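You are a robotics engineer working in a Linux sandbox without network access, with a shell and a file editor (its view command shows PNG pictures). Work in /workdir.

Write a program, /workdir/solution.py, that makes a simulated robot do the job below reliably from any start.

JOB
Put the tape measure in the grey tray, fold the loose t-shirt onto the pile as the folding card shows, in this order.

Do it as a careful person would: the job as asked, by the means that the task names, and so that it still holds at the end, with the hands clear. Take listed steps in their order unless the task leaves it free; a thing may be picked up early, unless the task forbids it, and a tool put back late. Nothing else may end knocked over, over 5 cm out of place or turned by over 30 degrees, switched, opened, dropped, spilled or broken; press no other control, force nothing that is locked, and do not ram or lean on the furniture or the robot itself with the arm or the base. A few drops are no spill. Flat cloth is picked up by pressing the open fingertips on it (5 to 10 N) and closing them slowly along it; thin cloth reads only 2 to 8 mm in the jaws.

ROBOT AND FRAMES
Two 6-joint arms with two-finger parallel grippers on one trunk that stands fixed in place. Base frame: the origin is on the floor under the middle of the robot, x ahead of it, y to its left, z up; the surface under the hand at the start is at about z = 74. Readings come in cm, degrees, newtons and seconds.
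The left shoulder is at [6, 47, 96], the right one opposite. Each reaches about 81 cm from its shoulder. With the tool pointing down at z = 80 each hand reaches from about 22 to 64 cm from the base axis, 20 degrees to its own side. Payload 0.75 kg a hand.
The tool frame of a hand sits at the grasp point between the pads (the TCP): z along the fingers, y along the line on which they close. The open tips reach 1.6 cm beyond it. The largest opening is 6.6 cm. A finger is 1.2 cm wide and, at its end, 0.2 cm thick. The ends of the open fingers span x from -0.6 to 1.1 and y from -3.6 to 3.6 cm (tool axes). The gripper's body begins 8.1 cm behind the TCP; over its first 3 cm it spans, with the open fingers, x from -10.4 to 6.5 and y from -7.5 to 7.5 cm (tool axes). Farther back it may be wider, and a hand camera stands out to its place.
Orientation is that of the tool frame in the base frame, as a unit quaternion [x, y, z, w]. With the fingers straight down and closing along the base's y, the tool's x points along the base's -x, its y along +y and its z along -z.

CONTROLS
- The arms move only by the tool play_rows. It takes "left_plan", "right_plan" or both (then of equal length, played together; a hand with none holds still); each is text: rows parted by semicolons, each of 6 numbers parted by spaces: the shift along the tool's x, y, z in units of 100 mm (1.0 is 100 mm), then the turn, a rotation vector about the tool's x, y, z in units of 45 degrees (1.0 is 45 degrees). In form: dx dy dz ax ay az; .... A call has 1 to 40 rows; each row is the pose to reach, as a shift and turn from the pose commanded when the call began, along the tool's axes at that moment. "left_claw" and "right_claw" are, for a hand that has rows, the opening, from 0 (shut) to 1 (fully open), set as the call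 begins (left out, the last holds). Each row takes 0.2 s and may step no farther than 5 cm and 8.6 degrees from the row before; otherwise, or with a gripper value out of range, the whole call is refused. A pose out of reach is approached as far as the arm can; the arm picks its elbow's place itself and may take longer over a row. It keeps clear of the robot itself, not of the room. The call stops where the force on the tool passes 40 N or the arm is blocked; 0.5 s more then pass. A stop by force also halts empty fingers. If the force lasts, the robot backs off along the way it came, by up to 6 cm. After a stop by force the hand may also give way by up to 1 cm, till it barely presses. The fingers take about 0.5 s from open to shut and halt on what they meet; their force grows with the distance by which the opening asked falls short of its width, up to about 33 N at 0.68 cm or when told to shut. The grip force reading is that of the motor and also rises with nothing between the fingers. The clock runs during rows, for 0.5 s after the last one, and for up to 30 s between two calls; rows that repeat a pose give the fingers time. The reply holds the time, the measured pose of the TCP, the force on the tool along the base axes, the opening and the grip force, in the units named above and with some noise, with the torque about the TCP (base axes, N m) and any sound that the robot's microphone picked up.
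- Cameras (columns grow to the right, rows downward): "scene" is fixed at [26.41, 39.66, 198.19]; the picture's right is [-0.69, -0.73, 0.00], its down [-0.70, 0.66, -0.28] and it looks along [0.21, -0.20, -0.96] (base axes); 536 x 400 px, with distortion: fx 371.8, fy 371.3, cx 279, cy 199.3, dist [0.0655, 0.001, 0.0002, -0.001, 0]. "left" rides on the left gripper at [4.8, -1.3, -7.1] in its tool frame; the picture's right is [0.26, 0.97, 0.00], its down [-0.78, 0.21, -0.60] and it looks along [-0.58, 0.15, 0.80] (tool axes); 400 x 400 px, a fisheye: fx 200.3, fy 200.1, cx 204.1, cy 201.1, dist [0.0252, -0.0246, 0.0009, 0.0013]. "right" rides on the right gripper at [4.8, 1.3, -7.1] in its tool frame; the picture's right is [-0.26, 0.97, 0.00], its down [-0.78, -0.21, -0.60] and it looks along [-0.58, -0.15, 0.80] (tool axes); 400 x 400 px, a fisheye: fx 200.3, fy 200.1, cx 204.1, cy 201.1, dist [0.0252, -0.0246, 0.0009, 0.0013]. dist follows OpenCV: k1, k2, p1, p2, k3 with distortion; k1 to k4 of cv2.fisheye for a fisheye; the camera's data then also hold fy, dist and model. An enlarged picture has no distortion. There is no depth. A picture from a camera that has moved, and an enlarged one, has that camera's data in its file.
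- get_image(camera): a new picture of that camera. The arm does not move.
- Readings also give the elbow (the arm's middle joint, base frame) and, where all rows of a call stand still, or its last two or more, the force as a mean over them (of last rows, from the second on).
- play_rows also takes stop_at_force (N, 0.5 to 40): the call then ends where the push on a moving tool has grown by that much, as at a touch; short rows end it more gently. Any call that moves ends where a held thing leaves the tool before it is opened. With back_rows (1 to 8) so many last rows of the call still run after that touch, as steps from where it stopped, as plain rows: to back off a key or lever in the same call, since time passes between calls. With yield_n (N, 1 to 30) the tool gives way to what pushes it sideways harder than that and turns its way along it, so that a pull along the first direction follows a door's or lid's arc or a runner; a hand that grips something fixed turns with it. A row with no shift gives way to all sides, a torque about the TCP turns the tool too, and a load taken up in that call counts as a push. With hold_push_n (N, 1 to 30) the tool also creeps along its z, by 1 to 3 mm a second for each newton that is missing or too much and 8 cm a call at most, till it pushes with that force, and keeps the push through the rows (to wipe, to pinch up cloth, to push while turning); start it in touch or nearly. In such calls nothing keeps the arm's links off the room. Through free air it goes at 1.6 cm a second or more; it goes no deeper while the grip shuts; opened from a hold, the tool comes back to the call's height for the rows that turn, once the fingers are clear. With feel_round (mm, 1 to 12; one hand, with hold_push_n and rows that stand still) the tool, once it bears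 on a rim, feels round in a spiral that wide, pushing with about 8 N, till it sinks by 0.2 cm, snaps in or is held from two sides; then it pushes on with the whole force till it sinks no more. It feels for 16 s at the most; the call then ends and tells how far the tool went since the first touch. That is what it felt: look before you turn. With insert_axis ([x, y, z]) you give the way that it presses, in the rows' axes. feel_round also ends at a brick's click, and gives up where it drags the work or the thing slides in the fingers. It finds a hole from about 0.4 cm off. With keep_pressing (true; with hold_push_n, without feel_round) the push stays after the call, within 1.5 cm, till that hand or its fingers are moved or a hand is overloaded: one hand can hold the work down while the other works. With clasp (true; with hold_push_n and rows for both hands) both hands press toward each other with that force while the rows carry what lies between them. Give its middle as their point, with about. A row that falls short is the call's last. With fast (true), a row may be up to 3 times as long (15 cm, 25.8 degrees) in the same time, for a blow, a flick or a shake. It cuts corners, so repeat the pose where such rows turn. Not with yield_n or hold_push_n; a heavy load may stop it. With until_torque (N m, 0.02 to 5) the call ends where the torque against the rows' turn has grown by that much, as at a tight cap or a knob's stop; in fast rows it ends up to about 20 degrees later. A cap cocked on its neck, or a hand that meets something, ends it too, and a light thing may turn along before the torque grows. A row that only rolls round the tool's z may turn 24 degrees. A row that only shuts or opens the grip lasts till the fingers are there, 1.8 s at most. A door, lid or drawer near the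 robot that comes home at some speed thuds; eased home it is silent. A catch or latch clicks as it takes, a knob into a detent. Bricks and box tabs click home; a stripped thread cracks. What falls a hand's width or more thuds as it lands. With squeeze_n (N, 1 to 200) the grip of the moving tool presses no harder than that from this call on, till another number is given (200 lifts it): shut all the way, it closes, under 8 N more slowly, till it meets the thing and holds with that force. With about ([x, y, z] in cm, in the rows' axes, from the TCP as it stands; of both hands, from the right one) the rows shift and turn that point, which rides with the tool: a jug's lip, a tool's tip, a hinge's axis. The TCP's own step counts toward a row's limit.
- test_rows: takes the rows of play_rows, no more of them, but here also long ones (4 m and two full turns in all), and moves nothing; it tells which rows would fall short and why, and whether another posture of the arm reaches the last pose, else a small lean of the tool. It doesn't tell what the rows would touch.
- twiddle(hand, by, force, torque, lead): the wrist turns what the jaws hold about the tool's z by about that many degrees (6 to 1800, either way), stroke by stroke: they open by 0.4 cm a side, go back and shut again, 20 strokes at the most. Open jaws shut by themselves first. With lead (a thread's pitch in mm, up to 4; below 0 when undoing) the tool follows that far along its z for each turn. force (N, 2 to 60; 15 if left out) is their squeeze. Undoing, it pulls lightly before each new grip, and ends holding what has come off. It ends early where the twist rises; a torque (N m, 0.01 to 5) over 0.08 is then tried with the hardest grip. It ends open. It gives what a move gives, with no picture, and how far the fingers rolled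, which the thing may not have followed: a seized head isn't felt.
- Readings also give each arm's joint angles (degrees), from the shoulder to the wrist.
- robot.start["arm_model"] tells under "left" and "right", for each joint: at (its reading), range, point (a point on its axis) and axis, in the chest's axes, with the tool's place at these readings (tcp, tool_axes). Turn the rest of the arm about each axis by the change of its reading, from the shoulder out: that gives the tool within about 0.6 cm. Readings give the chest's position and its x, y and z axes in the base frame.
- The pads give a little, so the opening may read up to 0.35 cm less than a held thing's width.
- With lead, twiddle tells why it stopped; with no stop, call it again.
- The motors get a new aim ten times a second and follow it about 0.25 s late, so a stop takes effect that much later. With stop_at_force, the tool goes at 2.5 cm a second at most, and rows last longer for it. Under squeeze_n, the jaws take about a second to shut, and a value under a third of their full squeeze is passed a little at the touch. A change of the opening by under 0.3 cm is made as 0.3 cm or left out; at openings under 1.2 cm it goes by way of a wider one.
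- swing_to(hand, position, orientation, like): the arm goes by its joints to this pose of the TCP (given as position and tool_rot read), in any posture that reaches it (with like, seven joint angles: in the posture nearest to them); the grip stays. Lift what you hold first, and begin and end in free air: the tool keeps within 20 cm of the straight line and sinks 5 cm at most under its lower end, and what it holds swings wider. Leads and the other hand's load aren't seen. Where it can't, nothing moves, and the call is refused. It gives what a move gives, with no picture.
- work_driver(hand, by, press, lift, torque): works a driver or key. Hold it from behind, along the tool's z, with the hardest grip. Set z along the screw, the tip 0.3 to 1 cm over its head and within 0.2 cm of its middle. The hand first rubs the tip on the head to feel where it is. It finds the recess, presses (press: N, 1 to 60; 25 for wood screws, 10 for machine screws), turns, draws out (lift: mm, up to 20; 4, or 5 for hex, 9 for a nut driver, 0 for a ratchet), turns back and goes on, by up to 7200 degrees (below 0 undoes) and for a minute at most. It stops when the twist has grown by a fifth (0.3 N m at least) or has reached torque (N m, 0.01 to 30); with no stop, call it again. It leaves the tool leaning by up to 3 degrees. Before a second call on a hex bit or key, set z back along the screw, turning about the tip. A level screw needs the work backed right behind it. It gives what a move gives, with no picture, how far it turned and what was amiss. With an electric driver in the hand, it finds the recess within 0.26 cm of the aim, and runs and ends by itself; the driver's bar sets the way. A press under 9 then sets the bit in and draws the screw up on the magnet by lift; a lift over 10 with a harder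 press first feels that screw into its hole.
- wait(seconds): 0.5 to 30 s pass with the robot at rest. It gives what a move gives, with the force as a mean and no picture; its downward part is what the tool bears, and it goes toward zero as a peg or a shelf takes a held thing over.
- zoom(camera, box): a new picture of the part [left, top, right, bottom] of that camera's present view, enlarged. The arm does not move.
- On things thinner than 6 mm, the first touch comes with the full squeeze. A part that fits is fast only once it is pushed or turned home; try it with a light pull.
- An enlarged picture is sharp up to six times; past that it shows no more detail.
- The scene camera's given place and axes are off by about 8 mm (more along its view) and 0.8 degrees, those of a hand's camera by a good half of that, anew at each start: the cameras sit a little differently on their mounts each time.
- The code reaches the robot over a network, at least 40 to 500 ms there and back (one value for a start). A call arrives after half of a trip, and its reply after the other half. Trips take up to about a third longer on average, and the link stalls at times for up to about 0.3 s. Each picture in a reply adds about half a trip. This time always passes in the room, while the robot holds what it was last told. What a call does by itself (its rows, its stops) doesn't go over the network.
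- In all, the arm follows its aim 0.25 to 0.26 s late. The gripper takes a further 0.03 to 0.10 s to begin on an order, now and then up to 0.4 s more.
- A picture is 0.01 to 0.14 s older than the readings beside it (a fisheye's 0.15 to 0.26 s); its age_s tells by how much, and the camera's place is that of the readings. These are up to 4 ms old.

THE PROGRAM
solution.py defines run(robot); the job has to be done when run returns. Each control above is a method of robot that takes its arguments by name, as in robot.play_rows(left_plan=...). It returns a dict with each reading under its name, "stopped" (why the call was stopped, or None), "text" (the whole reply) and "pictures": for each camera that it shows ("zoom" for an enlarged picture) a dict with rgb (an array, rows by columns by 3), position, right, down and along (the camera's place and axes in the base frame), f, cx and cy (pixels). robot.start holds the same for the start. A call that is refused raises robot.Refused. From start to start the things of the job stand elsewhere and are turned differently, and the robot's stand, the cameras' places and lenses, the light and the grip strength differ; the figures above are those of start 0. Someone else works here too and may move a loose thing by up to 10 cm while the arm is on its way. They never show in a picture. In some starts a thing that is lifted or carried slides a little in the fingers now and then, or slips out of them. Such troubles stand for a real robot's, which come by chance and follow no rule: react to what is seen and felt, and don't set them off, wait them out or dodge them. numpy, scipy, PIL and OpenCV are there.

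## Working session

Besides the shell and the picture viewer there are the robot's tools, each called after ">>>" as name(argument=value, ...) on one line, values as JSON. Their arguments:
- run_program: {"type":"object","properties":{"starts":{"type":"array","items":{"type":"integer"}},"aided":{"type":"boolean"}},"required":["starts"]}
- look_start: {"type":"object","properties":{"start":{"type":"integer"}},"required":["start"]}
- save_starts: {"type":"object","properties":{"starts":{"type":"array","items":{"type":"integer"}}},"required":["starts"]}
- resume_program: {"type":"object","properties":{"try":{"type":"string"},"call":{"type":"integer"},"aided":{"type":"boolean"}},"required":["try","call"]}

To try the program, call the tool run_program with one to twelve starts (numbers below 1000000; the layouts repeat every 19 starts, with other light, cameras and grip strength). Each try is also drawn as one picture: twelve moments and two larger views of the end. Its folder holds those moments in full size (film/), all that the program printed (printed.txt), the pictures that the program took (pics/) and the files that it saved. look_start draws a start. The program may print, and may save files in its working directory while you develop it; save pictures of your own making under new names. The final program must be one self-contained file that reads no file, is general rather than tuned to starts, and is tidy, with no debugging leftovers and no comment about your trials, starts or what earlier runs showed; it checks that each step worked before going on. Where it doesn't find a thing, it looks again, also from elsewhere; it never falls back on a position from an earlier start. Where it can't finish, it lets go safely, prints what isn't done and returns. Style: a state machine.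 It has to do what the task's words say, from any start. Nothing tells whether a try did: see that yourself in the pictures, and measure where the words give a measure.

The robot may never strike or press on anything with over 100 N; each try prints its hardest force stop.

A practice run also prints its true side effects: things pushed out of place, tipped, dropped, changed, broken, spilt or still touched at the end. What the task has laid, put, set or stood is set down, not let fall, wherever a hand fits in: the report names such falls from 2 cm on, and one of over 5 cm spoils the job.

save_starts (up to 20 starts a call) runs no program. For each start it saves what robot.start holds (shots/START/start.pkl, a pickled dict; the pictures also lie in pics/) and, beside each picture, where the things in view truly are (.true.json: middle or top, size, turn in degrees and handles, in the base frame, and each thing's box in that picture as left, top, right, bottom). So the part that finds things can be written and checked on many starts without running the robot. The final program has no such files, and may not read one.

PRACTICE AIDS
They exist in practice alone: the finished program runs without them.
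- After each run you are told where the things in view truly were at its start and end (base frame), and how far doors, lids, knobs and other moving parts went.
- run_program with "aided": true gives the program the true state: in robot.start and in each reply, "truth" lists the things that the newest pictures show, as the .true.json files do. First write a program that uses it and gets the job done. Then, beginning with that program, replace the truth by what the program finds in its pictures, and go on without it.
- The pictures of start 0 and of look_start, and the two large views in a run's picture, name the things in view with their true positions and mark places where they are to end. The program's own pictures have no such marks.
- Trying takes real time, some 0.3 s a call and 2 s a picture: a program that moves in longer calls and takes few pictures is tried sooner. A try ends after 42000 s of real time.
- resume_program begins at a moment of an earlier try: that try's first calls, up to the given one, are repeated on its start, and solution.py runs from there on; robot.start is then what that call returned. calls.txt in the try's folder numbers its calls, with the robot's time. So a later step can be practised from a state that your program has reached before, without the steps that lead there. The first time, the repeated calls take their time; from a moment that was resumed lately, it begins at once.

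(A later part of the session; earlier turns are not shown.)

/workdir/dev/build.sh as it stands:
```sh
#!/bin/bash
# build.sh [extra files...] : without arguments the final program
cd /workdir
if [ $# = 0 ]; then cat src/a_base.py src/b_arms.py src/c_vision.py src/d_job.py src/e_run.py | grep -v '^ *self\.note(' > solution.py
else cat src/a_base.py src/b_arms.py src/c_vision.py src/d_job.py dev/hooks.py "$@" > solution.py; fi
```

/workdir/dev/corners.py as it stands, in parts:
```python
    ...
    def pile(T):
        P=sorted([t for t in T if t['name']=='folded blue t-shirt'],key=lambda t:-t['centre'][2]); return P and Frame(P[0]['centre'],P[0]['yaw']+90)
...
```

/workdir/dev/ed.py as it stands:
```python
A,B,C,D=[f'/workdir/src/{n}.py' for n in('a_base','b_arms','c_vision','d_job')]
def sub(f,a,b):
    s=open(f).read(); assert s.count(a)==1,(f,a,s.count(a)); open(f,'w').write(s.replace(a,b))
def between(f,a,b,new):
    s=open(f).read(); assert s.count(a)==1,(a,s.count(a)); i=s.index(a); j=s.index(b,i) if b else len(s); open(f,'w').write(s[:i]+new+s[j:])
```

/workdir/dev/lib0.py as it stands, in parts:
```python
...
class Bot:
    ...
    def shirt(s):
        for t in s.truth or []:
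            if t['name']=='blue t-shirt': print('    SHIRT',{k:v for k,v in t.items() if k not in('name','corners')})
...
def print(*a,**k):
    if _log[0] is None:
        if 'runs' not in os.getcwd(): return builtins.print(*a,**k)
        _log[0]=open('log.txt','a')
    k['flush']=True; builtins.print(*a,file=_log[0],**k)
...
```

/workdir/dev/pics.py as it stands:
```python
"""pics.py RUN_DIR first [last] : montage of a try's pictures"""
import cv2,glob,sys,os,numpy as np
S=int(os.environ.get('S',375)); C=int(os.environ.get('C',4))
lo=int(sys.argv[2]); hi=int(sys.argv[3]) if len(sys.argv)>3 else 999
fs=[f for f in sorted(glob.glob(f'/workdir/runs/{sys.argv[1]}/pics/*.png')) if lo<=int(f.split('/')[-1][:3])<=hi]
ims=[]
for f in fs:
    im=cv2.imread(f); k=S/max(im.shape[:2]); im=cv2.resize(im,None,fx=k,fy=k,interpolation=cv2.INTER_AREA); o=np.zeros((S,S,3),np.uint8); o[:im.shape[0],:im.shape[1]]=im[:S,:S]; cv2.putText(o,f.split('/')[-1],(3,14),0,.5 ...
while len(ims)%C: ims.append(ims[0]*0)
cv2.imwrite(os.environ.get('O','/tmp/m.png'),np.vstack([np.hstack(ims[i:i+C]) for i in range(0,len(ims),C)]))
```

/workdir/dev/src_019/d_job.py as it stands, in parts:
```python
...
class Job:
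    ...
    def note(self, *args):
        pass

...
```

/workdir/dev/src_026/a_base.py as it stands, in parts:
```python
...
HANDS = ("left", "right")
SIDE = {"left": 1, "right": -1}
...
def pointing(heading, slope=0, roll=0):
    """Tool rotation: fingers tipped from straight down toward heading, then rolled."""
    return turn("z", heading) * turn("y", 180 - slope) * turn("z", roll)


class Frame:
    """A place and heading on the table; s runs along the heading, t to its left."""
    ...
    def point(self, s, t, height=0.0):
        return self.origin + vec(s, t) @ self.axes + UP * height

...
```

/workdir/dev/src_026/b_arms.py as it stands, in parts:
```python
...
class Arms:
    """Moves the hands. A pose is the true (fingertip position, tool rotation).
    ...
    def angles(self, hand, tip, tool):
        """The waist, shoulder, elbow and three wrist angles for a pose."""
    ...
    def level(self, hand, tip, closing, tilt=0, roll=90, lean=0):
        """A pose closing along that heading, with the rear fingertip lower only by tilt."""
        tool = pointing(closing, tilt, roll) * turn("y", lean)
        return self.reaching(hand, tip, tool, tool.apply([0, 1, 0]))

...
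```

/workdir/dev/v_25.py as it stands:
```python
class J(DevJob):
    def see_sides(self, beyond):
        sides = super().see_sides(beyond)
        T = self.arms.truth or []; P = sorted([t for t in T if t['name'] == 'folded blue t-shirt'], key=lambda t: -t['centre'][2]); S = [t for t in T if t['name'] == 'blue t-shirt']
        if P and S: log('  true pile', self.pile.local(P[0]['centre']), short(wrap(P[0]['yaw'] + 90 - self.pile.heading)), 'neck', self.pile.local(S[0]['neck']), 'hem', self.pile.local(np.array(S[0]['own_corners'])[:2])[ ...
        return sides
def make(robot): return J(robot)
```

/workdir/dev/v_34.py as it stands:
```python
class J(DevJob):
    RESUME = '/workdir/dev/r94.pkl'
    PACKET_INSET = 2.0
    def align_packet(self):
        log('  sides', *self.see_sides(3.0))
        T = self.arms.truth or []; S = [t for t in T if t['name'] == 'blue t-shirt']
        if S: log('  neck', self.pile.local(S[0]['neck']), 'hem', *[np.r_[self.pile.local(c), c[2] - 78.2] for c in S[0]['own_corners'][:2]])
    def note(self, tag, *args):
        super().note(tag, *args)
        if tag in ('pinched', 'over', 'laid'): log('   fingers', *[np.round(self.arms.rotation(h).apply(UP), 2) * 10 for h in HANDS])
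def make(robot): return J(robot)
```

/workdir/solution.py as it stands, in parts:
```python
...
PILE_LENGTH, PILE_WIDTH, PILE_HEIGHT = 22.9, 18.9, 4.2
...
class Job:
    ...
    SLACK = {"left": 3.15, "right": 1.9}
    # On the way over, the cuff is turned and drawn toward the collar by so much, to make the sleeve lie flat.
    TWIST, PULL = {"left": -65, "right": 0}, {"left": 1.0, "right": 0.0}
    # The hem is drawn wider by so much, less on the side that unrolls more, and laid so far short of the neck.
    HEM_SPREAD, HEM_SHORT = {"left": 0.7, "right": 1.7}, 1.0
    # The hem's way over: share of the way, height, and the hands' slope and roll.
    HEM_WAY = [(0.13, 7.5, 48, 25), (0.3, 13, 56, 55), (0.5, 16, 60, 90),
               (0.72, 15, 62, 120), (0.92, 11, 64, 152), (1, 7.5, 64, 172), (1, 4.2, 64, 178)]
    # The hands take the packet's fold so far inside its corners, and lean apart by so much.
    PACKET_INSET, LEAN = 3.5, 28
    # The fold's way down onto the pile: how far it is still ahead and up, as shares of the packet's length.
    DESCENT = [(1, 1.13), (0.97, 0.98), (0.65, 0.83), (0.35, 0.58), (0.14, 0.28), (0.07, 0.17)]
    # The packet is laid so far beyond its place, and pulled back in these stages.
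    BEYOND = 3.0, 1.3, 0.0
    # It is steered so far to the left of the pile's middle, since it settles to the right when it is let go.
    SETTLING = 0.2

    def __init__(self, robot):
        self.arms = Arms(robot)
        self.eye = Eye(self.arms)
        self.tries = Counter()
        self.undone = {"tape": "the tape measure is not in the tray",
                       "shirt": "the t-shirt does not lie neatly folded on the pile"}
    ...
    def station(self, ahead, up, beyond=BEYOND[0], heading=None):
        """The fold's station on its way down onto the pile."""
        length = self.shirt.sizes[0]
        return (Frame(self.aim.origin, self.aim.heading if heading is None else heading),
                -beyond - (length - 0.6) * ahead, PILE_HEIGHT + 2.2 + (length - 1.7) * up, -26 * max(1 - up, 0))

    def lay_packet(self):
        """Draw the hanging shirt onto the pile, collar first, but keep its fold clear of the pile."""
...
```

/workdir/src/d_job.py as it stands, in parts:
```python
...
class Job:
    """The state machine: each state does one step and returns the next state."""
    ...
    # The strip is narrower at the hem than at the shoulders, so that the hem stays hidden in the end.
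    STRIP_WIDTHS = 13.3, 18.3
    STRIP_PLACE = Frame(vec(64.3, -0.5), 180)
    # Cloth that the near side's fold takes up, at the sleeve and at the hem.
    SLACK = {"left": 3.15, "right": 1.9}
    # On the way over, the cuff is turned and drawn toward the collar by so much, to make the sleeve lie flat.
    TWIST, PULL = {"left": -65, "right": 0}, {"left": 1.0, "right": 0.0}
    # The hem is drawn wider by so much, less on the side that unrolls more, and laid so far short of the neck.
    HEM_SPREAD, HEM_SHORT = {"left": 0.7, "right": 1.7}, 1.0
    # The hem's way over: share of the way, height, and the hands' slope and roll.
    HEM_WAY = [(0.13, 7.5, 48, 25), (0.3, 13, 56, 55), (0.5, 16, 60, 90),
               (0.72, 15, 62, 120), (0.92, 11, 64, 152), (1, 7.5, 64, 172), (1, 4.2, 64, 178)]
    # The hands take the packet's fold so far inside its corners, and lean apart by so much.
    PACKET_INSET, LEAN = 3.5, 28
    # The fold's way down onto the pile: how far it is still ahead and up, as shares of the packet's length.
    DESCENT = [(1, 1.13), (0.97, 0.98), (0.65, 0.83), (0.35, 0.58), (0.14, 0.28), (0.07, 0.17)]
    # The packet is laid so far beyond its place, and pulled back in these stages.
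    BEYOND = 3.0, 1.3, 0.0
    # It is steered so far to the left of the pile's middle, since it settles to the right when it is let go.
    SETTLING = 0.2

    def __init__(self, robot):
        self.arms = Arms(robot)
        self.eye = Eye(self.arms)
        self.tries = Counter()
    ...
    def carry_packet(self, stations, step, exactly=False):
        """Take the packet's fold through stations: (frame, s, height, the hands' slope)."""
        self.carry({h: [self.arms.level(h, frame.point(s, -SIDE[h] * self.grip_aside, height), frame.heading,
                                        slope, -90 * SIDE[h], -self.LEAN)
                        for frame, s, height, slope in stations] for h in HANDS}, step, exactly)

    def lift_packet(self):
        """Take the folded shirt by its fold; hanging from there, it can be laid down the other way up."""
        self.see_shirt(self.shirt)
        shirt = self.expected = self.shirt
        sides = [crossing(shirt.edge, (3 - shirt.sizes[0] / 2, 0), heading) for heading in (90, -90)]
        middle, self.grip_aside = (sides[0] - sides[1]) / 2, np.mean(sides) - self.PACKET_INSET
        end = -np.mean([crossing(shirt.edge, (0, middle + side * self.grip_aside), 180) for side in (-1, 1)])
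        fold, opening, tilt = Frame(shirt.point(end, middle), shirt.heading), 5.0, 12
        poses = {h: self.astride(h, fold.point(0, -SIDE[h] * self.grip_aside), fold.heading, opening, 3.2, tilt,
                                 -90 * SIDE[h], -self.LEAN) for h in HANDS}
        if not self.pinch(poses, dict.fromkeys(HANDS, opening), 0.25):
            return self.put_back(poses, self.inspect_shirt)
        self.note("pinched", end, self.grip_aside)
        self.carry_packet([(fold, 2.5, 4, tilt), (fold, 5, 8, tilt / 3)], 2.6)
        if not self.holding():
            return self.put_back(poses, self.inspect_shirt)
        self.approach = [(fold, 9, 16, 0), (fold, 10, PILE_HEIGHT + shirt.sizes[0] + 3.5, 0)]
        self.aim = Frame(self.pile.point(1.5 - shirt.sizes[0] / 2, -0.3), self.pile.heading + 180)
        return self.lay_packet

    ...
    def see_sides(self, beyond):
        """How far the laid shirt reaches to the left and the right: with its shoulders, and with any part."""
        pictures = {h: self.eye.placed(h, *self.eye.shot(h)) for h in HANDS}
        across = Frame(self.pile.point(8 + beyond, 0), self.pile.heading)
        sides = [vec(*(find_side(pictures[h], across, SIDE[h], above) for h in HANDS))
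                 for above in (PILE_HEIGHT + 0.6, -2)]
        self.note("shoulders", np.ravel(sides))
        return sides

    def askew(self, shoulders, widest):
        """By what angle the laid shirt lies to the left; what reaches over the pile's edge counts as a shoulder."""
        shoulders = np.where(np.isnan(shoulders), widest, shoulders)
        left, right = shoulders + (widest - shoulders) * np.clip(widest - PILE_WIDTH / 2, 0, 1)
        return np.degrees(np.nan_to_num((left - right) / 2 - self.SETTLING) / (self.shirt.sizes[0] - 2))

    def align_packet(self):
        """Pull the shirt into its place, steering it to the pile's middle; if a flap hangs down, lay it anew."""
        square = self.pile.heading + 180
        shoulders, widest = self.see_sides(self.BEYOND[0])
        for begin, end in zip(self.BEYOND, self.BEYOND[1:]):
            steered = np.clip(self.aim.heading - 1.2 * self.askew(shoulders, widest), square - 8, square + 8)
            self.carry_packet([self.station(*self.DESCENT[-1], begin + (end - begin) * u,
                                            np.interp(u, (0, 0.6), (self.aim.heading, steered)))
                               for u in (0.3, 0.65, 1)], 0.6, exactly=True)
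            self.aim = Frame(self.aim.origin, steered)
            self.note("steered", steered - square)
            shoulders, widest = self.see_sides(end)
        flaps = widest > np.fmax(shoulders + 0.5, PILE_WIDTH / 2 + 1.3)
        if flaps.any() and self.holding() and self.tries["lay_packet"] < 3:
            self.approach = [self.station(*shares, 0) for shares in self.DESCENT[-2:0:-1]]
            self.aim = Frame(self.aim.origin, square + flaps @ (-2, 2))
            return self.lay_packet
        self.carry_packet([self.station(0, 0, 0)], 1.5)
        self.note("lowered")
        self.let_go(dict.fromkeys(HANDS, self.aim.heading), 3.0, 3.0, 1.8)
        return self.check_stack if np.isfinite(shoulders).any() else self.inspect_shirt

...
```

```bash
cd /workdir; python3 - <<'E'
exec(open('dev/ed.py').read())
sub(D,'''                -beyond - (length - 0.6) * ahead, PILE_HEIGHT + 2.2 + (length - 1.7) * up, -26 * max(1 - up, 0))''','''                -beyond - (length - 0.6) * ahead, PILE_HEIGHT + 2.2 + (length - 1.7) * up, -24 - 9 * ahead)''')
sub(D,'''DESCENT = [(1, 1.13), (0.97, 0.98), (0.65, 0.83),''','''DESCENT = [(0.95, 1.13), (0.92, 0.98), (0.62, 0.83),''')
sub(D,'''        """The fold's station on its way down onto the pile."""''','''        """The fold's station on its way down onto the pile; the fingers point ahead, so as not to twist the cloth."""''')
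E
sed -i '/PACKET_INSET = 2.0/d' dev/v_34.py; dev/build.sh dev/v_34.py; grep -n 'def station' -A6 solution.py
```

```text
1172:    def station(self, ahead, up, beyond=BEYOND[0], heading=None):
1173-        """The fold's station on its way down onto the pile; the fingers point ahead, so as not to twist the cloth."""
1174-        length = self.shirt.sizes[0]
1175-        return (Frame(self.aim.origin, self.aim.heading if heading is None else heading),
1176-                -beyond - (length - 0.6) * ahead, PILE_HEIGHT + 2.2 + (length - 1.7) * up, -24 - 9 * ahead)
1177-
1178-    def lay_packet(self):
```

>>> resume_program(try="026_start94", call=105, aided=true)

```text
start 94: the program ran to its end; ended at 190 s after 13 calls; force stops 0; side effects: works pile was pushed out of place; works tee is still touched; picture: runs/035_start94/film.png
truly, at the start (base frame, cm): tape measure middle [31.7, -23.5, 74.9], turned -62.0 degrees; works tray top [48.3, -25.2, 74.4], turned -83.0 degrees; blue t-shirt middle [49.1, 9.1, 74.2], its own corners (two of the hem, then the upper outer ends) [[24.3, 23.2, 74.2], [27.8, -9.9, 74.2], [63.2, -14.8, 74.3], [57.9, 35.4, 74.3]], the middle of its top edge [69.3, 11.2, 74.2], 100% lying open; grey tray middle [48.3, -25.2, 75.0], turned -83.0 degrees
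truly, at the end (base frame, cm): tape measure middle [48.5, -25.0, 75.3], turned -49.0 degrees; works tray top [48.3, -25.2, 74.4], turned -83.0 degrees; blue t-shirt middle [43.9, 17.0, 80.0], its own corners (two of the hem, then the upper outer ends) [[54.0, 23.0, 77.8], [50.0, 7.6, 78.8], [49.4, 19.4, 79.1], [48.5, 9.4, 80.5]], the middle of its top edge [52.9, 12.1, 76.3], 25% lying open; folded blue t-shirt middle [42.0, 17.9, 77.1], turned -108.0 degrees; folded blue t-shirt middle [41.8, 18.4, 75.0], turned -111.0 degrees; grey tray middle [48.3, -25.2, 75.0], turned -83.0 degrees
Not done: the tape measure is not in the tray; the t-shirt does not lie neatly folded on the pile
```

```bash
cd /workdir; grep -v '^==\|seen\|closed\|shoulders' runs/035_start94/log.txt | cut -c1-220
```

```text
  #111 pinched -10.4 5.1 | l [42.5 -1.5 75.6] F[-3  1  8] w0.48 | r [ 42.2 -10.2  75.8] F[-4 -2 10] w0.62
   fingers [-1.7 -5.  -8.5] [-1.8  4.8 -8.6]
  #114 over | l [ 55.1  19.1 101.6] F[-9  1 -2] w0.42 | r [ 51.9   9.5 101.6] F[-10 -14  -4] w0.56
   fingers [ 3.  -6.  -7.4] [ 5.9  5.4 -6. ]
  #116 laid | l [38.7 24.7 83.5] F[ 1 -1  2] w0.42 | r [35.5 14.8 83.6] F[1 5 3] w0.55
   fingers [ 2.1 -5.6 -8. ] [ 5.   3.3 -8. ]
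  sides [ 8.5 11. ] [10.2 11. ]
  neck [13.3 -2.6] hem [10.9  8.2 -0.4] [11.9 -7.7  0.6]
end {'tape': 'the tape measure is not in the tray', 'shirt': 'the t-shirt does not lie neatly folded on the pile'} 189.7 346
```

```bash
cd /workdir; python3 - <<'E'
exec(open('dev/ed.py').read())
sub(D,'''        """Take the packet's fold through stations: (frame, s, height, the hands' slope)."""''','''        """Take the packet's fold through stations: (frame, s, height, the hands' slope and lean)."""''')
sub(D,'''                                        slope, -90 * SIDE[h], -self.LEAN)
                        for frame, s, height, slope in stations]''','''                                        slope, -90 * SIDE[h], -lean)
                        for frame, s, height, slope, lean in stations]''')
sub(D,'''[(fold, 2.5, 4, tilt), (fold, 5, 8, tilt / 3)]''','''[(fold, 2.5, 4, tilt, self.LEAN), (fold, 5, 8, tilt / 3, self.LEAN)]''')
sub(D,'''[(fold, 9, 16, 0), (fold, 10, PILE_HEIGHT + shirt.sizes[0] + 3.5, 0)]''','''[(fold, 9, 16, 0, self.LEAN + 10), (fold, 10, PILE_HEIGHT + shirt.sizes[0] + 3.5, 0, self.HANGING_LEAN)]''')
sub(D,'''PILE_HEIGHT + 2.2 + (length - 1.7) * up, -24 - 9 * ahead)''','''PILE_HEIGHT + 2.2 + (length - 1.7) * up,
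                -25 + 9 * ahead, np.interp(up, (0.17, 0.58), (self.LEAN, self.HANGING_LEAN)))''')
sub(D,'''    PACKET_INSET, LEAN = 3.5, 28
''','''    PACKET_INSET, LEAN = 3.5, 28
    # While the packet hangs, they lean further apart, which keeps its lower end narrow and its flaps shut.
    HANGING_LEAN = 55
''')
sub(D,'''DESCENT = [(0.95, 1.13), (0.92, 0.98), (0.62, 0.83),''','''DESCENT = [(0.98, 1.13), (0.95, 0.98), (0.64, 0.83),''')
sub(D,'''        """The fold's station on its way down onto the pile; the fingers point ahead, so as not to twist the cloth."""''','''        """The fold's station on its way down onto the pile."""''')
E
dev/build.sh dev/v_34.py
```

```text
(no output)
```

>>> resume_program(try="026_start94", call=105, aided=true)

```text
start 94: the program ran to its end; ended at 190 s after 13 calls; force stops 0; side effects: works pile was pushed out of place; works tee is still touched; picture: runs/036_start94/film.png
truly, at the start (base frame, cm): tape measure middle [31.7, -23.5, 74.9], turned -62.0 degrees; works tray top [48.3, -25.2, 74.4], turned -83.0 degrees; blue t-shirt middle [49.1, 9.1, 74.2], its own corners (two of the hem, then the upper outer ends) [[24.3, 23.2, 74.2], [27.8, -9.9, 74.2], [63.2, -14.8, 74.3], [57.9, 35.4, 74.3]], the middle of its top edge [69.3, 11.2, 74.2], 100% lying open; grey tray middle [48.3, -25.2, 75.0], turned -83.0 degrees
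truly, at the end (base frame, cm): tape measure middle [48.5, -25.0, 75.3], turned -49.0 degrees; works tray top [48.3, -25.2, 74.4], turned -83.0 degrees; blue t-shirt middle [44.1, 17.1, 80.1], its own corners (two of the hem, then the upper outer ends) [[53.8, 20.8, 78.3], [49.9, 9.1, 78.4], [50.5, 20.3, 79.9], [47.2, 9.3, 81.2]], the middle of its top edge [54.1, 13.0, 77.1], 24% lying open; folded blue t-shirt middle [42.0, 17.9, 77.1], turned -108.0 degrees; folded blue t-shirt middle [41.8, 18.4, 75.0], turned -111.0 degrees; grey tray middle [48.3, -25.2, 75.0], turned -83.0 degrees
Not done: the tape measure is not in the tray; the t-shirt does not lie neatly folded on the pile
```

```bash
cd /workdir; grep -v '^==\|seen\|closed\|shoulders' runs/036_start94/log.txt | cut -c1-220; S=500 C=2 python3 dev/pics.py 036_start94 134
```

```text
  #111 pinched -10.4 5.1 | l [42.4 -1.5 75.6] F[-3  3  9] w0.48 | r [ 42.2 -10.2  75.8] F[-6 -3 10] w0.62
   fingers [-1.8 -4.9 -8.5] [-1.8  4.8 -8.6]
  #114 over | l [ 55.6  18.9 101.6] F[-13   0  -2] w0.43 | r [ 52.5   9.3 101.5] F[-11 -10  -4] w0.56
   fingers [-1.1 -8.3 -5.5] [ 4.1  7.2 -5.5]
  #116 laid | l [38.6 24.7 83.6] F[ 7 -4 -5] w0.43 | r [35.7 14.8 83.7] F[-2 -5  1] w0.55
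   fingers [ 2.1 -5.6 -8. ] [ 5.   3.3 -8. ]
  sides [8.8 8.9] [9.2 8.9]
  neck [14.1 -1.3] hem [11.4  6.   0.1] [11.4 -6.3  0.2]
end {'tape': 'the tape measure is not in the tray', 'shirt': 'the t-shirt does not lie neatly folded on the pile'} 190.1 418
```

View /tmp/m.png

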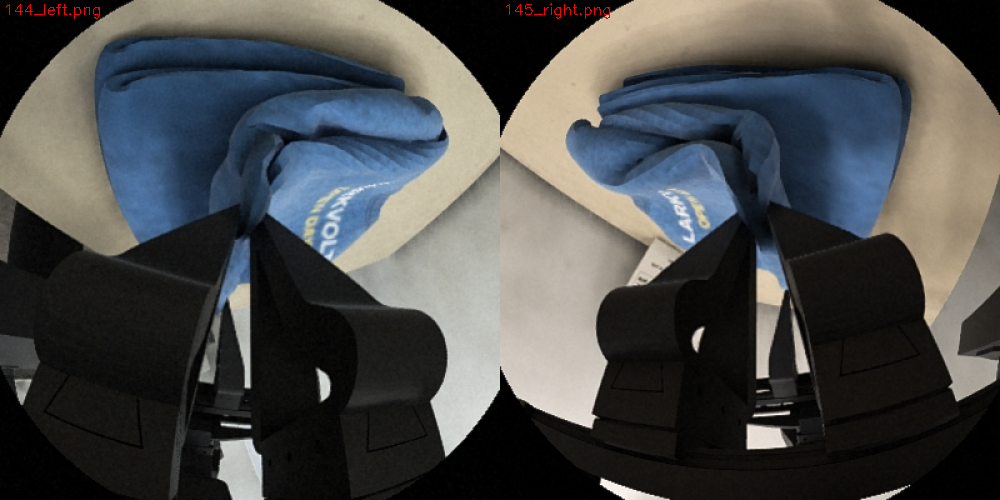

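```bash
cd /workdir; python3 - <<'E'
exec(open('dev/ed.py').read())
between(D,'    def askew(self','    def align_packet(self','''    def askew(self, shoulders):
        """By what angle the laid shirt lies to the left of the pile's middle."""
        left, right = shoulders
        return np.degrees(np.nan_to_num((left - right) / 2 - self.SETTLING) / (self.shirt.sizes[0] - 2))

''')
sub(D,'''1.2 * self.askew(shoulders, widest)''','''1.2 * self.askew(shoulders)''')
sub(D,'''        self.note("shoulders", np.ravel(sides))
        return sides
''','''        self.note("shoulders", np.ravel(sides))
        return sides
''')
sub(D,'''self.tries["lay_packet"] < 3:''','''self.tries["lay_packet"] < 2:''')
sub(D,'''self.pile.point(1.5 - shirt.sizes[0] / 2, -0.3)''','''self.pile.point(1.3 - shirt.sizes[0] / 2, 0)''')
sub(D,'''{"left": 0.7, "right": 1.7}''','''{"left": 0.6, "right": 1.8}''')
sub(D,'''HANGING_LEAN = 55''','''HANGING_LEAN = 62''')
E
sed -n '/def carry_packet/,/def return_pile/p' src/d_job.py; dev/build.sh dev/v_30.py
```

```text
    def carry_packet(self, stations, step, exactly=False):
        """Take the packet's fold through stations: (frame, s, height, the hands' slope and lean)."""
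        self.carry({h: [self.arms.level(h, frame.point(s, -SIDE[h] * self.grip_aside, height), frame.heading,
                                        slope, -90 * SIDE[h], -lean)
                        for frame, s, height, slope, lean in stations] for h in HANDS}, step, exactly)

    def lift_packet(self):
        """Take the folded shirt by its fold; hanging from there, it can be laid down the other way up."""
        self.see_shirt(self.shirt)
        shirt = self.expected = self.shirt
        sides = [crossing(shirt.edge, (3 - shirt.sizes[0] / 2, 0), heading) for heading in (90, -90)]
        middle, self.grip_aside = (sides[0] - sides[1]) / 2, np.mean(sides) - self.PACKET_INSET
        end = -np.mean([crossing(shirt.edge, (0, middle + side * self.grip_aside), 180) for side in (-1, 1)])
        fold, opening, tilt = Frame(shirt.point(end, middle), shirt.heading), 5.0, 12
        poses = {h: self.astride(h, fold.point(0, -SIDE[h] * self.grip_aside), fold.heading, opening, 3.2, tilt,
                                 -90 * SIDE[h], -self.LEAN) for h in HANDS}
        if not self.pinch(poses, dict.fromkeys(HANDS, opening), 0.25):
            return self.put_back(poses, self.inspect_shirt)
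        self.note("pinched", end, self.grip_aside)
        self.carry_packet([(fold, 2.5, 4, tilt, self.LEAN), (fold, 5, 8, tilt / 3, self.LEAN)], 2.6)
        if not self.holding():
            return self.put_back(poses, self.inspect_shirt)
        self.approach = [(fold, 9, 16, 0, self.LEAN + 10), (fold, 10, PILE_HEIGHT + shirt.sizes[0] + 3.5, 0, self.HANGING_LEAN)]
        self.aim = Frame(self.pile.point(1.3 - shirt.sizes[0] / 2, 0), self.pile.heading + 180)
        return self.lay_packet

    def station(self, ahead, up, beyond=BEYOND[0], heading=None):
        """The fold's station on its way down onto the pile."""
        length = self.shirt.sizes[0]
        return (Frame(self.aim.origin, self.aim.heading if heading is None else heading),
                -beyond - (length - 0.6) * ahead, PILE_HEIGHT + 2.2 + (length - 1.7) * up,
                -25 + 9 * ahead, np.interp(up, (0.17, 0.58), (self.LEAN, self.HANGING_LEAN)))

    def lay_packet(self):
        """Draw the hanging shirt onto the pile, collar first, but keep its fold clear of the pile."""
        first, *others = (self.station(*shares) for shares in self.DESCENT)
        self.carry_packet(self.approach + [first], 4.0, exactly=True)
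        self.note("over")
        self.carry_packet(others, 3.5, exactly=True)
        self.note("laid")
        return self.align_packet

    def see_sides(self, beyond):
        """How far the laid shirt reaches to the left and the right: with its shoulders, and with any part."""
        pictures = {h: self.eye.placed(h, *self.eye.shot(h)) for h in HANDS}
        across = Frame(self.pile.point(8 + beyond, 0), self.pile.heading)
        sides = [vec(*(find_side(pictures[h], across, SIDE[h], above) for h in HANDS))
                 for above in (PILE_HEIGHT + 0.6, -2)]
        self.note("shoulders", np.ravel(sides))
        return sides

    def askew(self, shoulders):
        """By what angle the laid shirt lies to the left of the pile's middle."""
        left, right = shoulders
        return np.degrees(np.nan_to_num((left - right) / 2 - self.SETTLING) / (self.shirt.sizes[0] - 2))

    def align_packet(self):
        """Pull the shirt into its place, steering it to the pile's middle; if a flap hangs down, lay it anew."""
        square = self.pile.heading + 180
        shoulders, widest = self.see_sides(self.BEYOND[0])
        for begin, end in zip(self.BEYOND, self.BEYOND[1:]):
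            steered = np.clip(self.aim.heading - 1.2 * self.askew(shoulders), square - 8, square + 8)
            self.carry_packet([self.station(*self.DESCENT[-1], begin + (end - begin) * u,
                                            np.interp(u, (0, 0.6), (self.aim.heading, steered)))
                               for u in (0.3, 0.65, 1)], 0.6, exactly=True)
            self.aim = Frame(self.aim.origin, steered)
            self.note("steered", steered - square)
            shoulders, widest = self.see_sides(end)
        flaps = widest > np.fmax(shoulders + 0.5, PILE_WIDTH / 2 + 1.3)
        if flaps.any() and self.holding() and self.tries["lay_packet"] < 2:
            self.approach = [self.station(*shares, 0) for shares in self.DESCENT[-2:0:-1]]
            self.aim = Frame(self.aim.origin, square + flaps @ (-2, 2))
            return self.lay_packet
        self.carry_packet([self.station(0, 0, 0)], 1.5)
        self.note("lowered")
        self.let_go(dict.fromkeys(HANDS, self.aim.heading), 3.0, 3.0, 1.8)
        return self.check_stack if np.isfinite(shoulders).any() else self.inspect_shirt

    def check_stack(self):
        """Look down on the pile: nothing of the shirt may reach far over its edges."""
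        self.eye.step_aside(around(self.pile.origin, 12), ["right"])
        for turned in (20, -10):
            picture = self.eye.from_above("left", self.pile.origin, turned)
            block = find_block(picture, PILE_HEIGHT + 1.2, 300, 900, near=self.pile.origin)
            if block is not None:
                beyond = abs(self.pile.local(block[1]) - (PILE_OFFSET, 0)) - vec(PILE_LENGTH, PILE_WIDTH) / 2
                self.note("beyond", beyond.max(0))
                if (beyond < (3.0, 2.0)).all():
                    del self.undone["shirt"]
                    break
        return self.return_pile

    def return_pile(self):
```

>>> resume_program(try="026_start94", call=105, aided=true)

```text
start 94: the program ran to its end; ended at 214 s after 29 calls; force stops 0; side effects: works pile was pushed out of place; picture: runs/037_start94/film.png
truly, at the start (base frame, cm): tape measure middle [31.7, -23.5, 74.9], turned -62.0 degrees; works tray top [48.3, -25.2, 74.4], turned -83.0 degrees; blue t-shirt middle [49.1, 9.1, 74.2], its own corners (two of the hem, then the upper outer ends) [[24.3, 23.2, 74.2], [27.8, -9.9, 74.2], [63.2, -14.8, 74.3], [57.9, 35.4, 74.3]], the middle of its top edge [69.3, 11.2, 74.2], 100% lying open; grey tray middle [48.3, -25.2, 75.0], turned -83.0 degrees
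truly, at the end (base frame, cm): tape measure middle [48.5, -25.0, 75.3], turned -49.0 degrees; works tray top [48.3, -25.2, 74.4], turned -83.0 degrees; blue t-shirt middle [40.5, 18.9, 79.6], its own corners (two of the hem, then the upper outer ends) [[50.8, 21.9, 78.7], [48.0, 10.5, 79.3], [46.9, 22.6, 80.4], [43.2, 10.7, 81.3]], the middle of its top edge [51.0, 14.3, 78.3], 27% lying open; grey tray middle [48.3, -25.2, 75.0], turned -83.0 degrees; folded blue t-shirt middle [42.0, 17.9, 77.1], turned -108.0 degrees; folded blue t-shirt middle [41.8, 18.4, 75.0], turned -111.0 degrees
Not done: the tape measure is not in the tray
```

```bash
cd /workdir; grep -v '^==\|seen\|closed' runs/037_start94/log.txt | cut -c1-220; S=400 C=4 python3 dev/pics.py 037_start94 134
```

```text
  #111 pinched -10.4 5.1 | l [42.5 -1.6 75.5] F[-7  5  9] w0.48 | r [ 42.2 -10.3  75.7] F[-2  0 10] w0.62
  #114 over | l [ 55.5  19.3 101.6] F[-12   0  -1] w0.43 | r [ 52.4   9.7 101.6] F[-10  -9  -2] w0.57
  ! #115 play_rows right hand out of reach, approached as far as the arm can: row 7 (row 7: joint 4, 6 at its end (1 is at the shoulder); short by 0.5 cm and 10.0 degree
  ! #116 play_rows right hand out of reach, approached as far as the arm can: row 1 (row 1: joint 4, 6 at its end (1 is at the shoulder); short by 0.5 cm and 8.0 degrees
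  #116 laid | l [43.7 23.5 90. ] F[ 8 -3 -4] w0.43 | r [40.9 13.4 91. ] F[6 6 1] w0.57
  shoulders [8.4 9.9 8.4 9.9]
  true pile [ 1.1 -0.4] 0.0 neck [15.3 -2.5] hem [ 4.1 -6.6]
  ! #119 play_rows right hand out of reach, approached as far as the arm can: row 2 (row 2: joint 4, 6 at its end (1 is at the shoulder); short by 0.5 cm and 4.0 degrees
  ! #120 play_rows right hand out of reach, approached as far as the arm can: row 6 (row 6: joint 6 at its end (1 is at the shoulder); short by 0.3 cm and 2.0 degrees)
  #120 steered 3.5 | l [36.7 25.9 83.7] F[ 7 -3 -4] w0.43 | r [34.7 15.2 84.5] F[ -4 -14   1] w0.57
  shoulders [9.7 8.5 9.7 9.9]
  true pile [ 1.1 -0.4] 0.0 neck [13.  -0.1] hem [ 6.3 -4.6]
  #124 steered 2.0 | l [35.1 26.  83.6] F[ 2 -2 -3] w0.43 | r [32.7 16.1 83.6] F[-1 -8  1] w0.57
  shoulders [ 9.3  8.7  9.5 10.1]
  true pile [ 1.1 -0.4] 0.0 neck [11.6 -0.5] hem [ 6.2 -4.9]
  #127 lowered | l [34.5 26.1 81.1] F[2 0 3] w0.43 | r [31.3 16.8 81.1] F[2 2 4] w0.57
  ! #130 play_rows right hand out of reach, approached as far as the arm can: row 6 (row 6: the arm can't take that pose from this posture; short by 2.7 cm and 10.0 degr
  ! #131 swing_to 
  beyond [1.7 0.5]
end {'tape': 'the tape measure is not in the tray'} 213.5 662
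```

View /tmp/m.png

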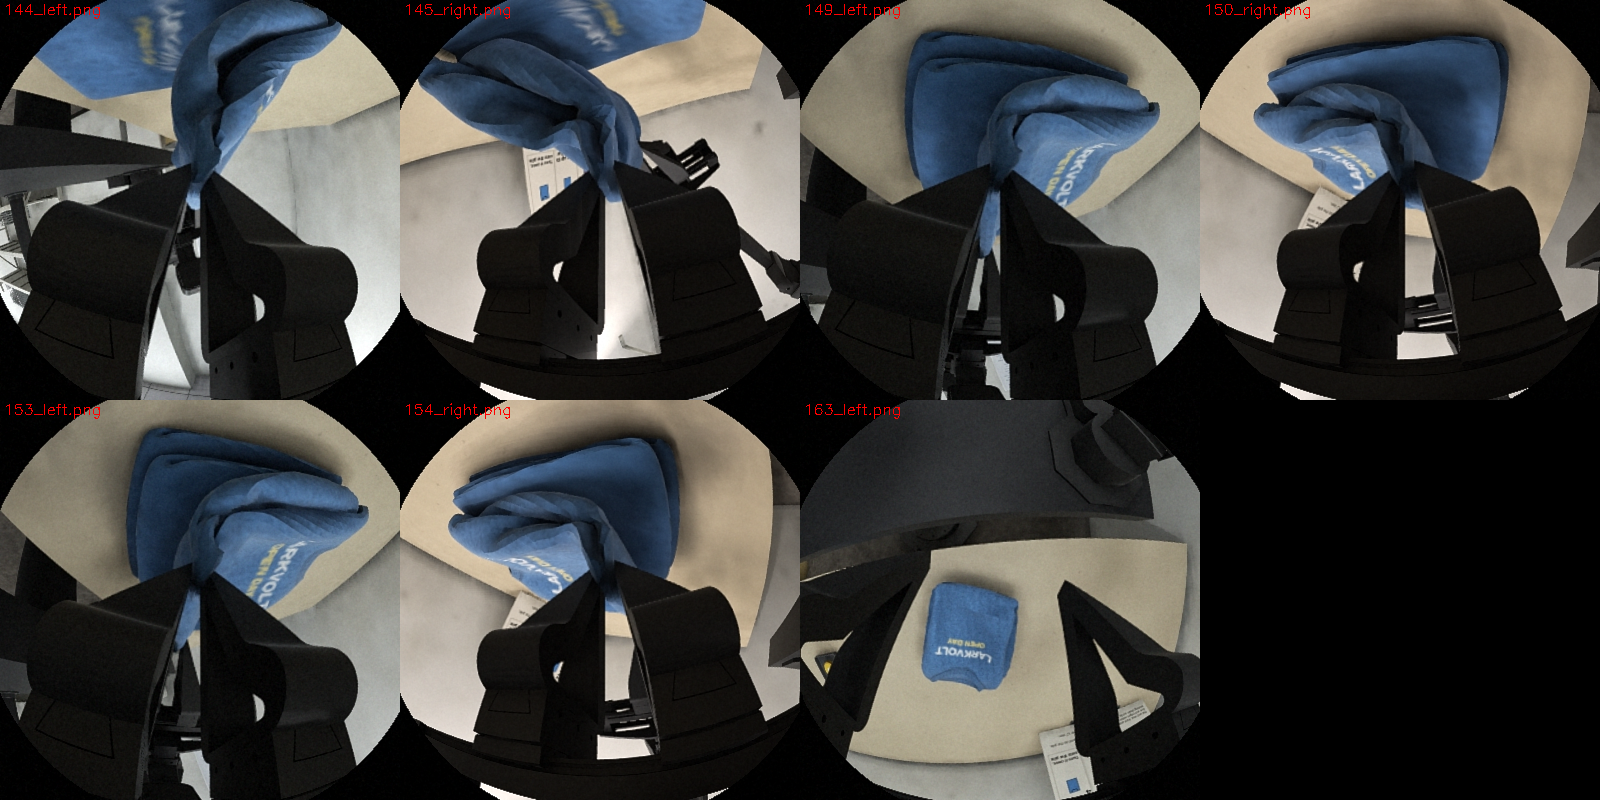

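```bash
cd /workdir; cat > dev/leans.py <<'E'
exec(open('/workdir/dev/replay.py').read())
class R: start=pickle.load(open('/workdir/shots/94/start.pkl','rb'))
a=Arms(R)
def lean(h,frame,s,height,slope,ln,aside=5):
    tip,tool=a.level(h,frame.point(s,-SIDE[h]*aside,height),frame.heading,slope,-90*SIDE[h],-ln)
    base=pointing(frame.heading,slope,-90*SIDE[h]); r=(base.inv()*tool).as_rotvec(degrees=True)
    q=a.angles(h,tip,tool)
    return '%3.0f%s(%4.0f %3.0f %4.0f)'%(-r[1],'*' if abs(r[0])+abs(r[2])>1 else ' ',*q[3:])
fold=Frame((43,-7),180); L=20.5
for s,hh,ln in ((5,8,28),(9,16,28),(9,16,38),(10,28.2,40),(10,28.2,55)):
    print('lift',s,hh,ln,' '.join(lean(h,fold,s,hh,0,ln) for h in HANDS))
for ahead,up in Job.DESCENT:
  s=-3-(L-.6)*ahead; hh=6.4+(L-1.7)*up
  for ln in (28,40,48,55,62):
    if up<.2 and ln>28: continue
    out=[]
    for (y,hd) in ((17.5,-17),(16,-23),(16,-11)):
      pile=Frame((41.5,y),hd); aim=Frame(pile.point(1.3-L/2,0),180+hd)
      out.append((lean('left',aim,s,hh,-25+9*ahead,ln) if y>17 else '')+lean('right',aim,s,hh,-25+9*ahead,ln))
    print('%.2f %.2f'%(ahead,up),*out,sep=' | ')
E
python3 dev/leans.py 2>&1 | grep -v Warn; python3 - <<'E'
import pickle
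S=pickle.load(open('/workdir/shots/94/start.pkl','rb')); print(S['arm_model']['right']['range'])
E
```

```text
lift 5 8 28  28 ( -26  43   56)  28 (  38  37  -80)
lift 9 16 28  28 ( -21  49   47)  28 (  30  44  -68)
lift 9 16 38  38 ( -38  38   63)  38 (  49  40  -87)
lift 10 28.2 40  40 ( -30  52   50)  40 (  38  55  -69)
lift 10 28.2 55  55 ( -56  40   75)  55 (  63  51  -92)
0.98 1.13 |  28 ( -28  77   93) 52 (  17  43  -41) |  43 (   1  51  -25) |  57 (  34  42  -60)
0.98 1.13 |  40 ( -41  78  102) 52 (  17  43  -41) |  43 (   1  51  -25) |  57 (  34  42  -60)
0.98 1.13 |  48 ( -50  80  107) 52 (  17  43  -41) |  48 (   6  41  -29) |  57 (  34  42  -60)
0.98 1.13 |  55 ( -57  82  111) 55 (  22  38  -46) |  55 (  16  29  -39) |  57 (  34  42  -60)
0.98 1.13 |  62 ( -64  85  114) 62 (  39  29  -63) |  62 (  37  20  -59) |  62 (  45  37  -71)
0.95 0.98 |  28 ( -29  71   97) 48 (  12  43  -38) |  39 (  -2  53  -22) |  51 (  25  44  -53)
0.95 0.98 |  40 ( -43  73  106) 48 (  12  43  -38) |  40 (  -1  51  -23) |  51 (  25  44  -53)
0.95 0.98 |  48 ( -51  76  112) 48 (  12  43  -38) |  48 (   6  35  -29) |  51 (  25  44  -53)
0.95 0.98 |  55 ( -58  79  116) 55 (  25  32  -50) |  55 (  18  24  -41) |  55 (  33  38  -61)
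0.95 0.98 |  62 ( -64  83  119) 62 (  45  24  -70) |  62 (  45  15  -68) |  62 (  51  33  -78)
0.64 0.83 |  28 ( -33  56  106) 37 (  -6  51  -21) |  32 ( -13  58  -11) |  35 (  -0  53  -31)
0.64 0.83 |  40 ( -48  62  119) 40 (  -4  45  -22) |  40 ( -12  41  -11) |  40 (   4  44  -35)
0.64 0.83 |  48 ( -56  66  126) 48 (   3  30  -29) |  48 (  -9  26  -13) |  48 (  17  31  -47)
0.64 0.83 |  55 ( -62  71  131) 55 (  18  19  -44) |  55 (  -2  14  -21) |  55 (  37  23  -66)
0.64 0.83 |  62 ( -67  76  136) 62 (  57  12  -82) |  62 (  50   4  -73) |  62 (  67  20  -96)
0.35 0.58 |  28 ( -41  43  118) 29 ( -17  56   -9) |  28 ( -22  58   -1) |  28 ( -13  52  -18)
0.35 0.58 |  40 ( -56  51  135) 40 ( -17  34   -8) |  40 ( -26  34    5) |  40 (  -6  29  -23)
0.35 0.58 |  48 ( -63  58  143) 48 ( -16  19   -9) |  48 ( -34  20   13) |  48 (   7  17  -37)
0.35 0.58 |  55 ( -68  65  149) 55 ( -10   7  -15) |  55 ( -56  10   35) |  55 (  50   9  -80)
0.35 0.58 |  62 ( -72  71  153) 62 ( 143   5 -169) |  62 (-144   7  122) |  62 ( 110  13 -141)
0.14 0.28 |  28 ( -57  31  138) 28 ( -25  50    1) |  28 ( -29  52    9) |  28 ( -22  41   -6)
0.14 0.28 |  40 ( -70  44  155) 40 ( -32  27    9) |  40 ( -40  31   22) |  40 ( -23  20   -5)
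0.14 0.28 |  48 ( -74  53  162) 48 ( -48  14   24) |  48 ( -60  19   41) |  48 ( -27   6   -2)
0.14 0.28 |  55 ( -76  61  166) 55 (-106   7   82) |  55 (-100  14   80) |  55 ( 161   5  170)
0.14 0.28 |  62 ( -77  68  170) 62 (-169  13  144) |  62 (-143  17  123) |  62 ( 156  16  173)
0.07 0.17 |  28 ( -67  28  149) 28 ( -27  48    5) |  28 ( -31  51   13) |  28 ( -25  39   -2)
[[-175.0, 175.0], [-104.0, 70.0], [0.0, 0.0], [2.0, 178.0], [-175.0, 175.0], [-105.0, 126.0], [-175.0, 175.0]]
```

```bash
cd /workdir; cat > /tmp/l2.py <<'E'
exec(open('/workdir/dev/leans.py').read().split('fold=Frame')[0])
L=20.5
for ahead,up,sl,ln in [(0.98,1.13,-16,55),(0.95,0.98,-14,55),(0.64,0.83,-8,55),(0.5,.7,-8,52),(0.35,0.58,-8,49),(.25,.43,-14,42),(0.14,0.28,-20,34),(0.07,0.17,-23,28),(-.15,0,-25,28)]:
    s=-3-(L-.6)*ahead; hh=6.4+(L-1.7)*up; out=[]
    for (x,y,hd) in ((41.5,17.5,-17),(41.5,15,-25),(40,20,-25),(43,20,-11),(40,15,-11)):
      pile=Frame((x,y),hd); aim=Frame(pile.point(1.3-L/2,0),180+hd)
      out.append((lean('left',aim,s,hh,sl,ln) if y==17.5 or y==15 and hd<-20 else '')+lean('right',aim,s,hh,sl,ln))
    print('%.2f %.2f'%(ahead,up),*out,sep='|')
E
python3 /tmp/l2.py 2>&1 | grep -v Warn
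```

```text
0.98 1.13| 55 ( -57  83  110) 55 (  22  38  -46)| 40*( -42  85  100) 55 (  14  26  -36)| 55 (   4  31  -24)| 86*(  96  34 -115)| 55 (  33  40  -59)
0.95 0.98| 55 ( -57  81  113) 55 (  26  34  -49)| 55 ( -56  89  108) 55 (  19  22  -39)| 55 (   7  26  -25)| 81 (  86  35 -105)| 55 (  37  37  -63)
0.64 0.83| 55 ( -57  78  118) 55 (  32  27  -48)| 55 ( -56  84  115) 55 (  21  17  -34)| 55 (   6  21  -17)| 56 (  33  39  -51)| 55 (  45  30  -65)
0.50 0.70| 52 ( -56  73  122) 52 (  25  25  -41)| 52 ( -54  79  120) 52 (   9  17  -20)| 52 (  -3  22   -7)| 52 (  28  36  -46)| 52 (  41  26  -61)
0.35 0.58| 49 ( -55  68  126) 49 (  17  24  -32)| 49 ( -52  73  125) 49 (  -3  18   -7)| 49 ( -10  25    2)| 49 (  23  33  -41)| 49 (  34  24  -54)
0.25 0.43| 42 ( -55  55  133) 42 (  -6  28  -12)| 42 ( -52  60  133) 42 ( -21  27    9)| 42 ( -21  36   10)| 42 (   5  35  -28)| 42 (   7  23  -30)
0.14 0.28| 34 ( -59  40  140) 34 ( -21  38    0)| 34 ( -55  45  140) 34 ( -30  40   15)| 34 ( -26  51   11)| 34 ( -12  42  -14)| 34 ( -17  29   -8)
0.07 0.17| 28 ( -63  29  145) 28 ( -26  48    4)| 28 ( -58  35  145) 28 ( -31  51   15)| 34 ( -31  51   15)| 29 ( -19  48   -9)| 28 ( -25  37    0)
-0.15 0.00| 28 ( -90  25  174) 28 ( -32  47   13)| 28 ( -78  30  169) 28 ( -35  52   22)| 37 ( -39  48   25)| 28 ( -26  46    1)| 28 ( -36  35   13)
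```

```bash
cd /workdir; python3 - <<'E'
exec(open('dev/ed.py').read())
between(D,'    # The hands take the packet\'s fold so far','    # The packet is laid so far beyond','''    # The hands take the packet's fold so far inside its corners, and lean apart by so much.
    PACKET_INSET, LEAN = 3.5, 28
    # The fold's way down onto the pile: how far it is still ahead and up, as shares of the packet's length,
    # and the hands' slope and lean. Leaning further apart draws the hanging end in and keeps its flaps shut.
    DESCENT = [(0.98, 1.13, -20, 55), (0.95, 0.98, -18, 55), (0.64, 0.83, -8, 55),
               (0.35, 0.58, -8, 49), (0.14, 0.28, -20, 34), (0.07, 0.17, -23, LEAN)]
''')
sub(D,'''        self.approach = [(fold, 9, 16, 0, self.LEAN + 10), (fold, 10, PILE_HEIGHT + shirt.sizes[0] + 3.5, 0, self.HANGING_LEAN)]
''','''        self.approach = [(fold, 9, 16, 0, 38), (fold, 10, PILE_HEIGHT + shirt.sizes[0] + 3.5, 0, 55)]
''')
between(D,'    def station(self','    def lay_packet(self','''    def station(self, stage, beyond=BEYOND[0], heading=None):
        """The fold's station at a stage of its way down onto the pile."""
        (ahead, up, slope, lean), length = stage, self.shirt.sizes[0]
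        return (Frame(self.aim.origin, self.aim.heading if heading is None else heading),
                -beyond - (length - 0.6) * ahead, PILE_HEIGHT + 2.2 + (length - 1.7) * up, slope, lean)

''')
sub(D,'''(self.station(*shares) for shares in self.DESCENT)''','''map(self.station, self.DESCENT)''')
sub(D,'''self.station(*self.DESCENT[-1], begin''','''self.station(self.DESCENT[-1], begin''')
sub(D,'''[self.station(*shares, 0) for shares in self.DESCENT[-2:0:-1]]''','''[self.station(stage, 0) for stage in self.DESCENT[-2:0:-1]]''')
sub(D,'''[self.station(0, 0, 0)]''','''[self.station((0, 0, -25, self.LEAN), 0)]''')
E
cat dev/smoke.sh; timeout 500 dev/smoke.sh dev/v_25.py 31 4 2>&1 | tail -12 | cut -c1-200; dev/build.sh; awk 'length>120' solution.py; python3 -m pyflakes solution.py 2>&1 | head; grep -c 'note(' solution.py; cp solution.py dev/solution_038.py; rm -rf dev/src_038; cp -r src dev/src_038
```

```text
#!/bin/bash
# smoke.sh variant : dry run, then leave the variant built
cd /workdir; dev/build.sh $1 dev/smoke.py; python3 dev/fake.py ${2:-31} 2>&1 | tail -${3:-8}; grep -A14 Traceback /tmp/fake/runs_start${2:-31}/log.txt | tail -8; tail -2 /tmp/fake/runs_start${2:-31}/log.txt | cut -c1-200; dev/build.sh $1
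call 131 align_packet left {'roll2'}  end [33.6 26.1 81.6] q [-22.  11. 142. -91.  27. 171.]
call 132 align_packet left {'roll2'}  end [30.6 27.  90.6] q [-23. -11. 143. -55.  33. 129.]
    clock 214.2
Done.
== finish #147 t=210.4 real=2
end {} 214.2 2
python3.13: No module named pyflakes
0
```

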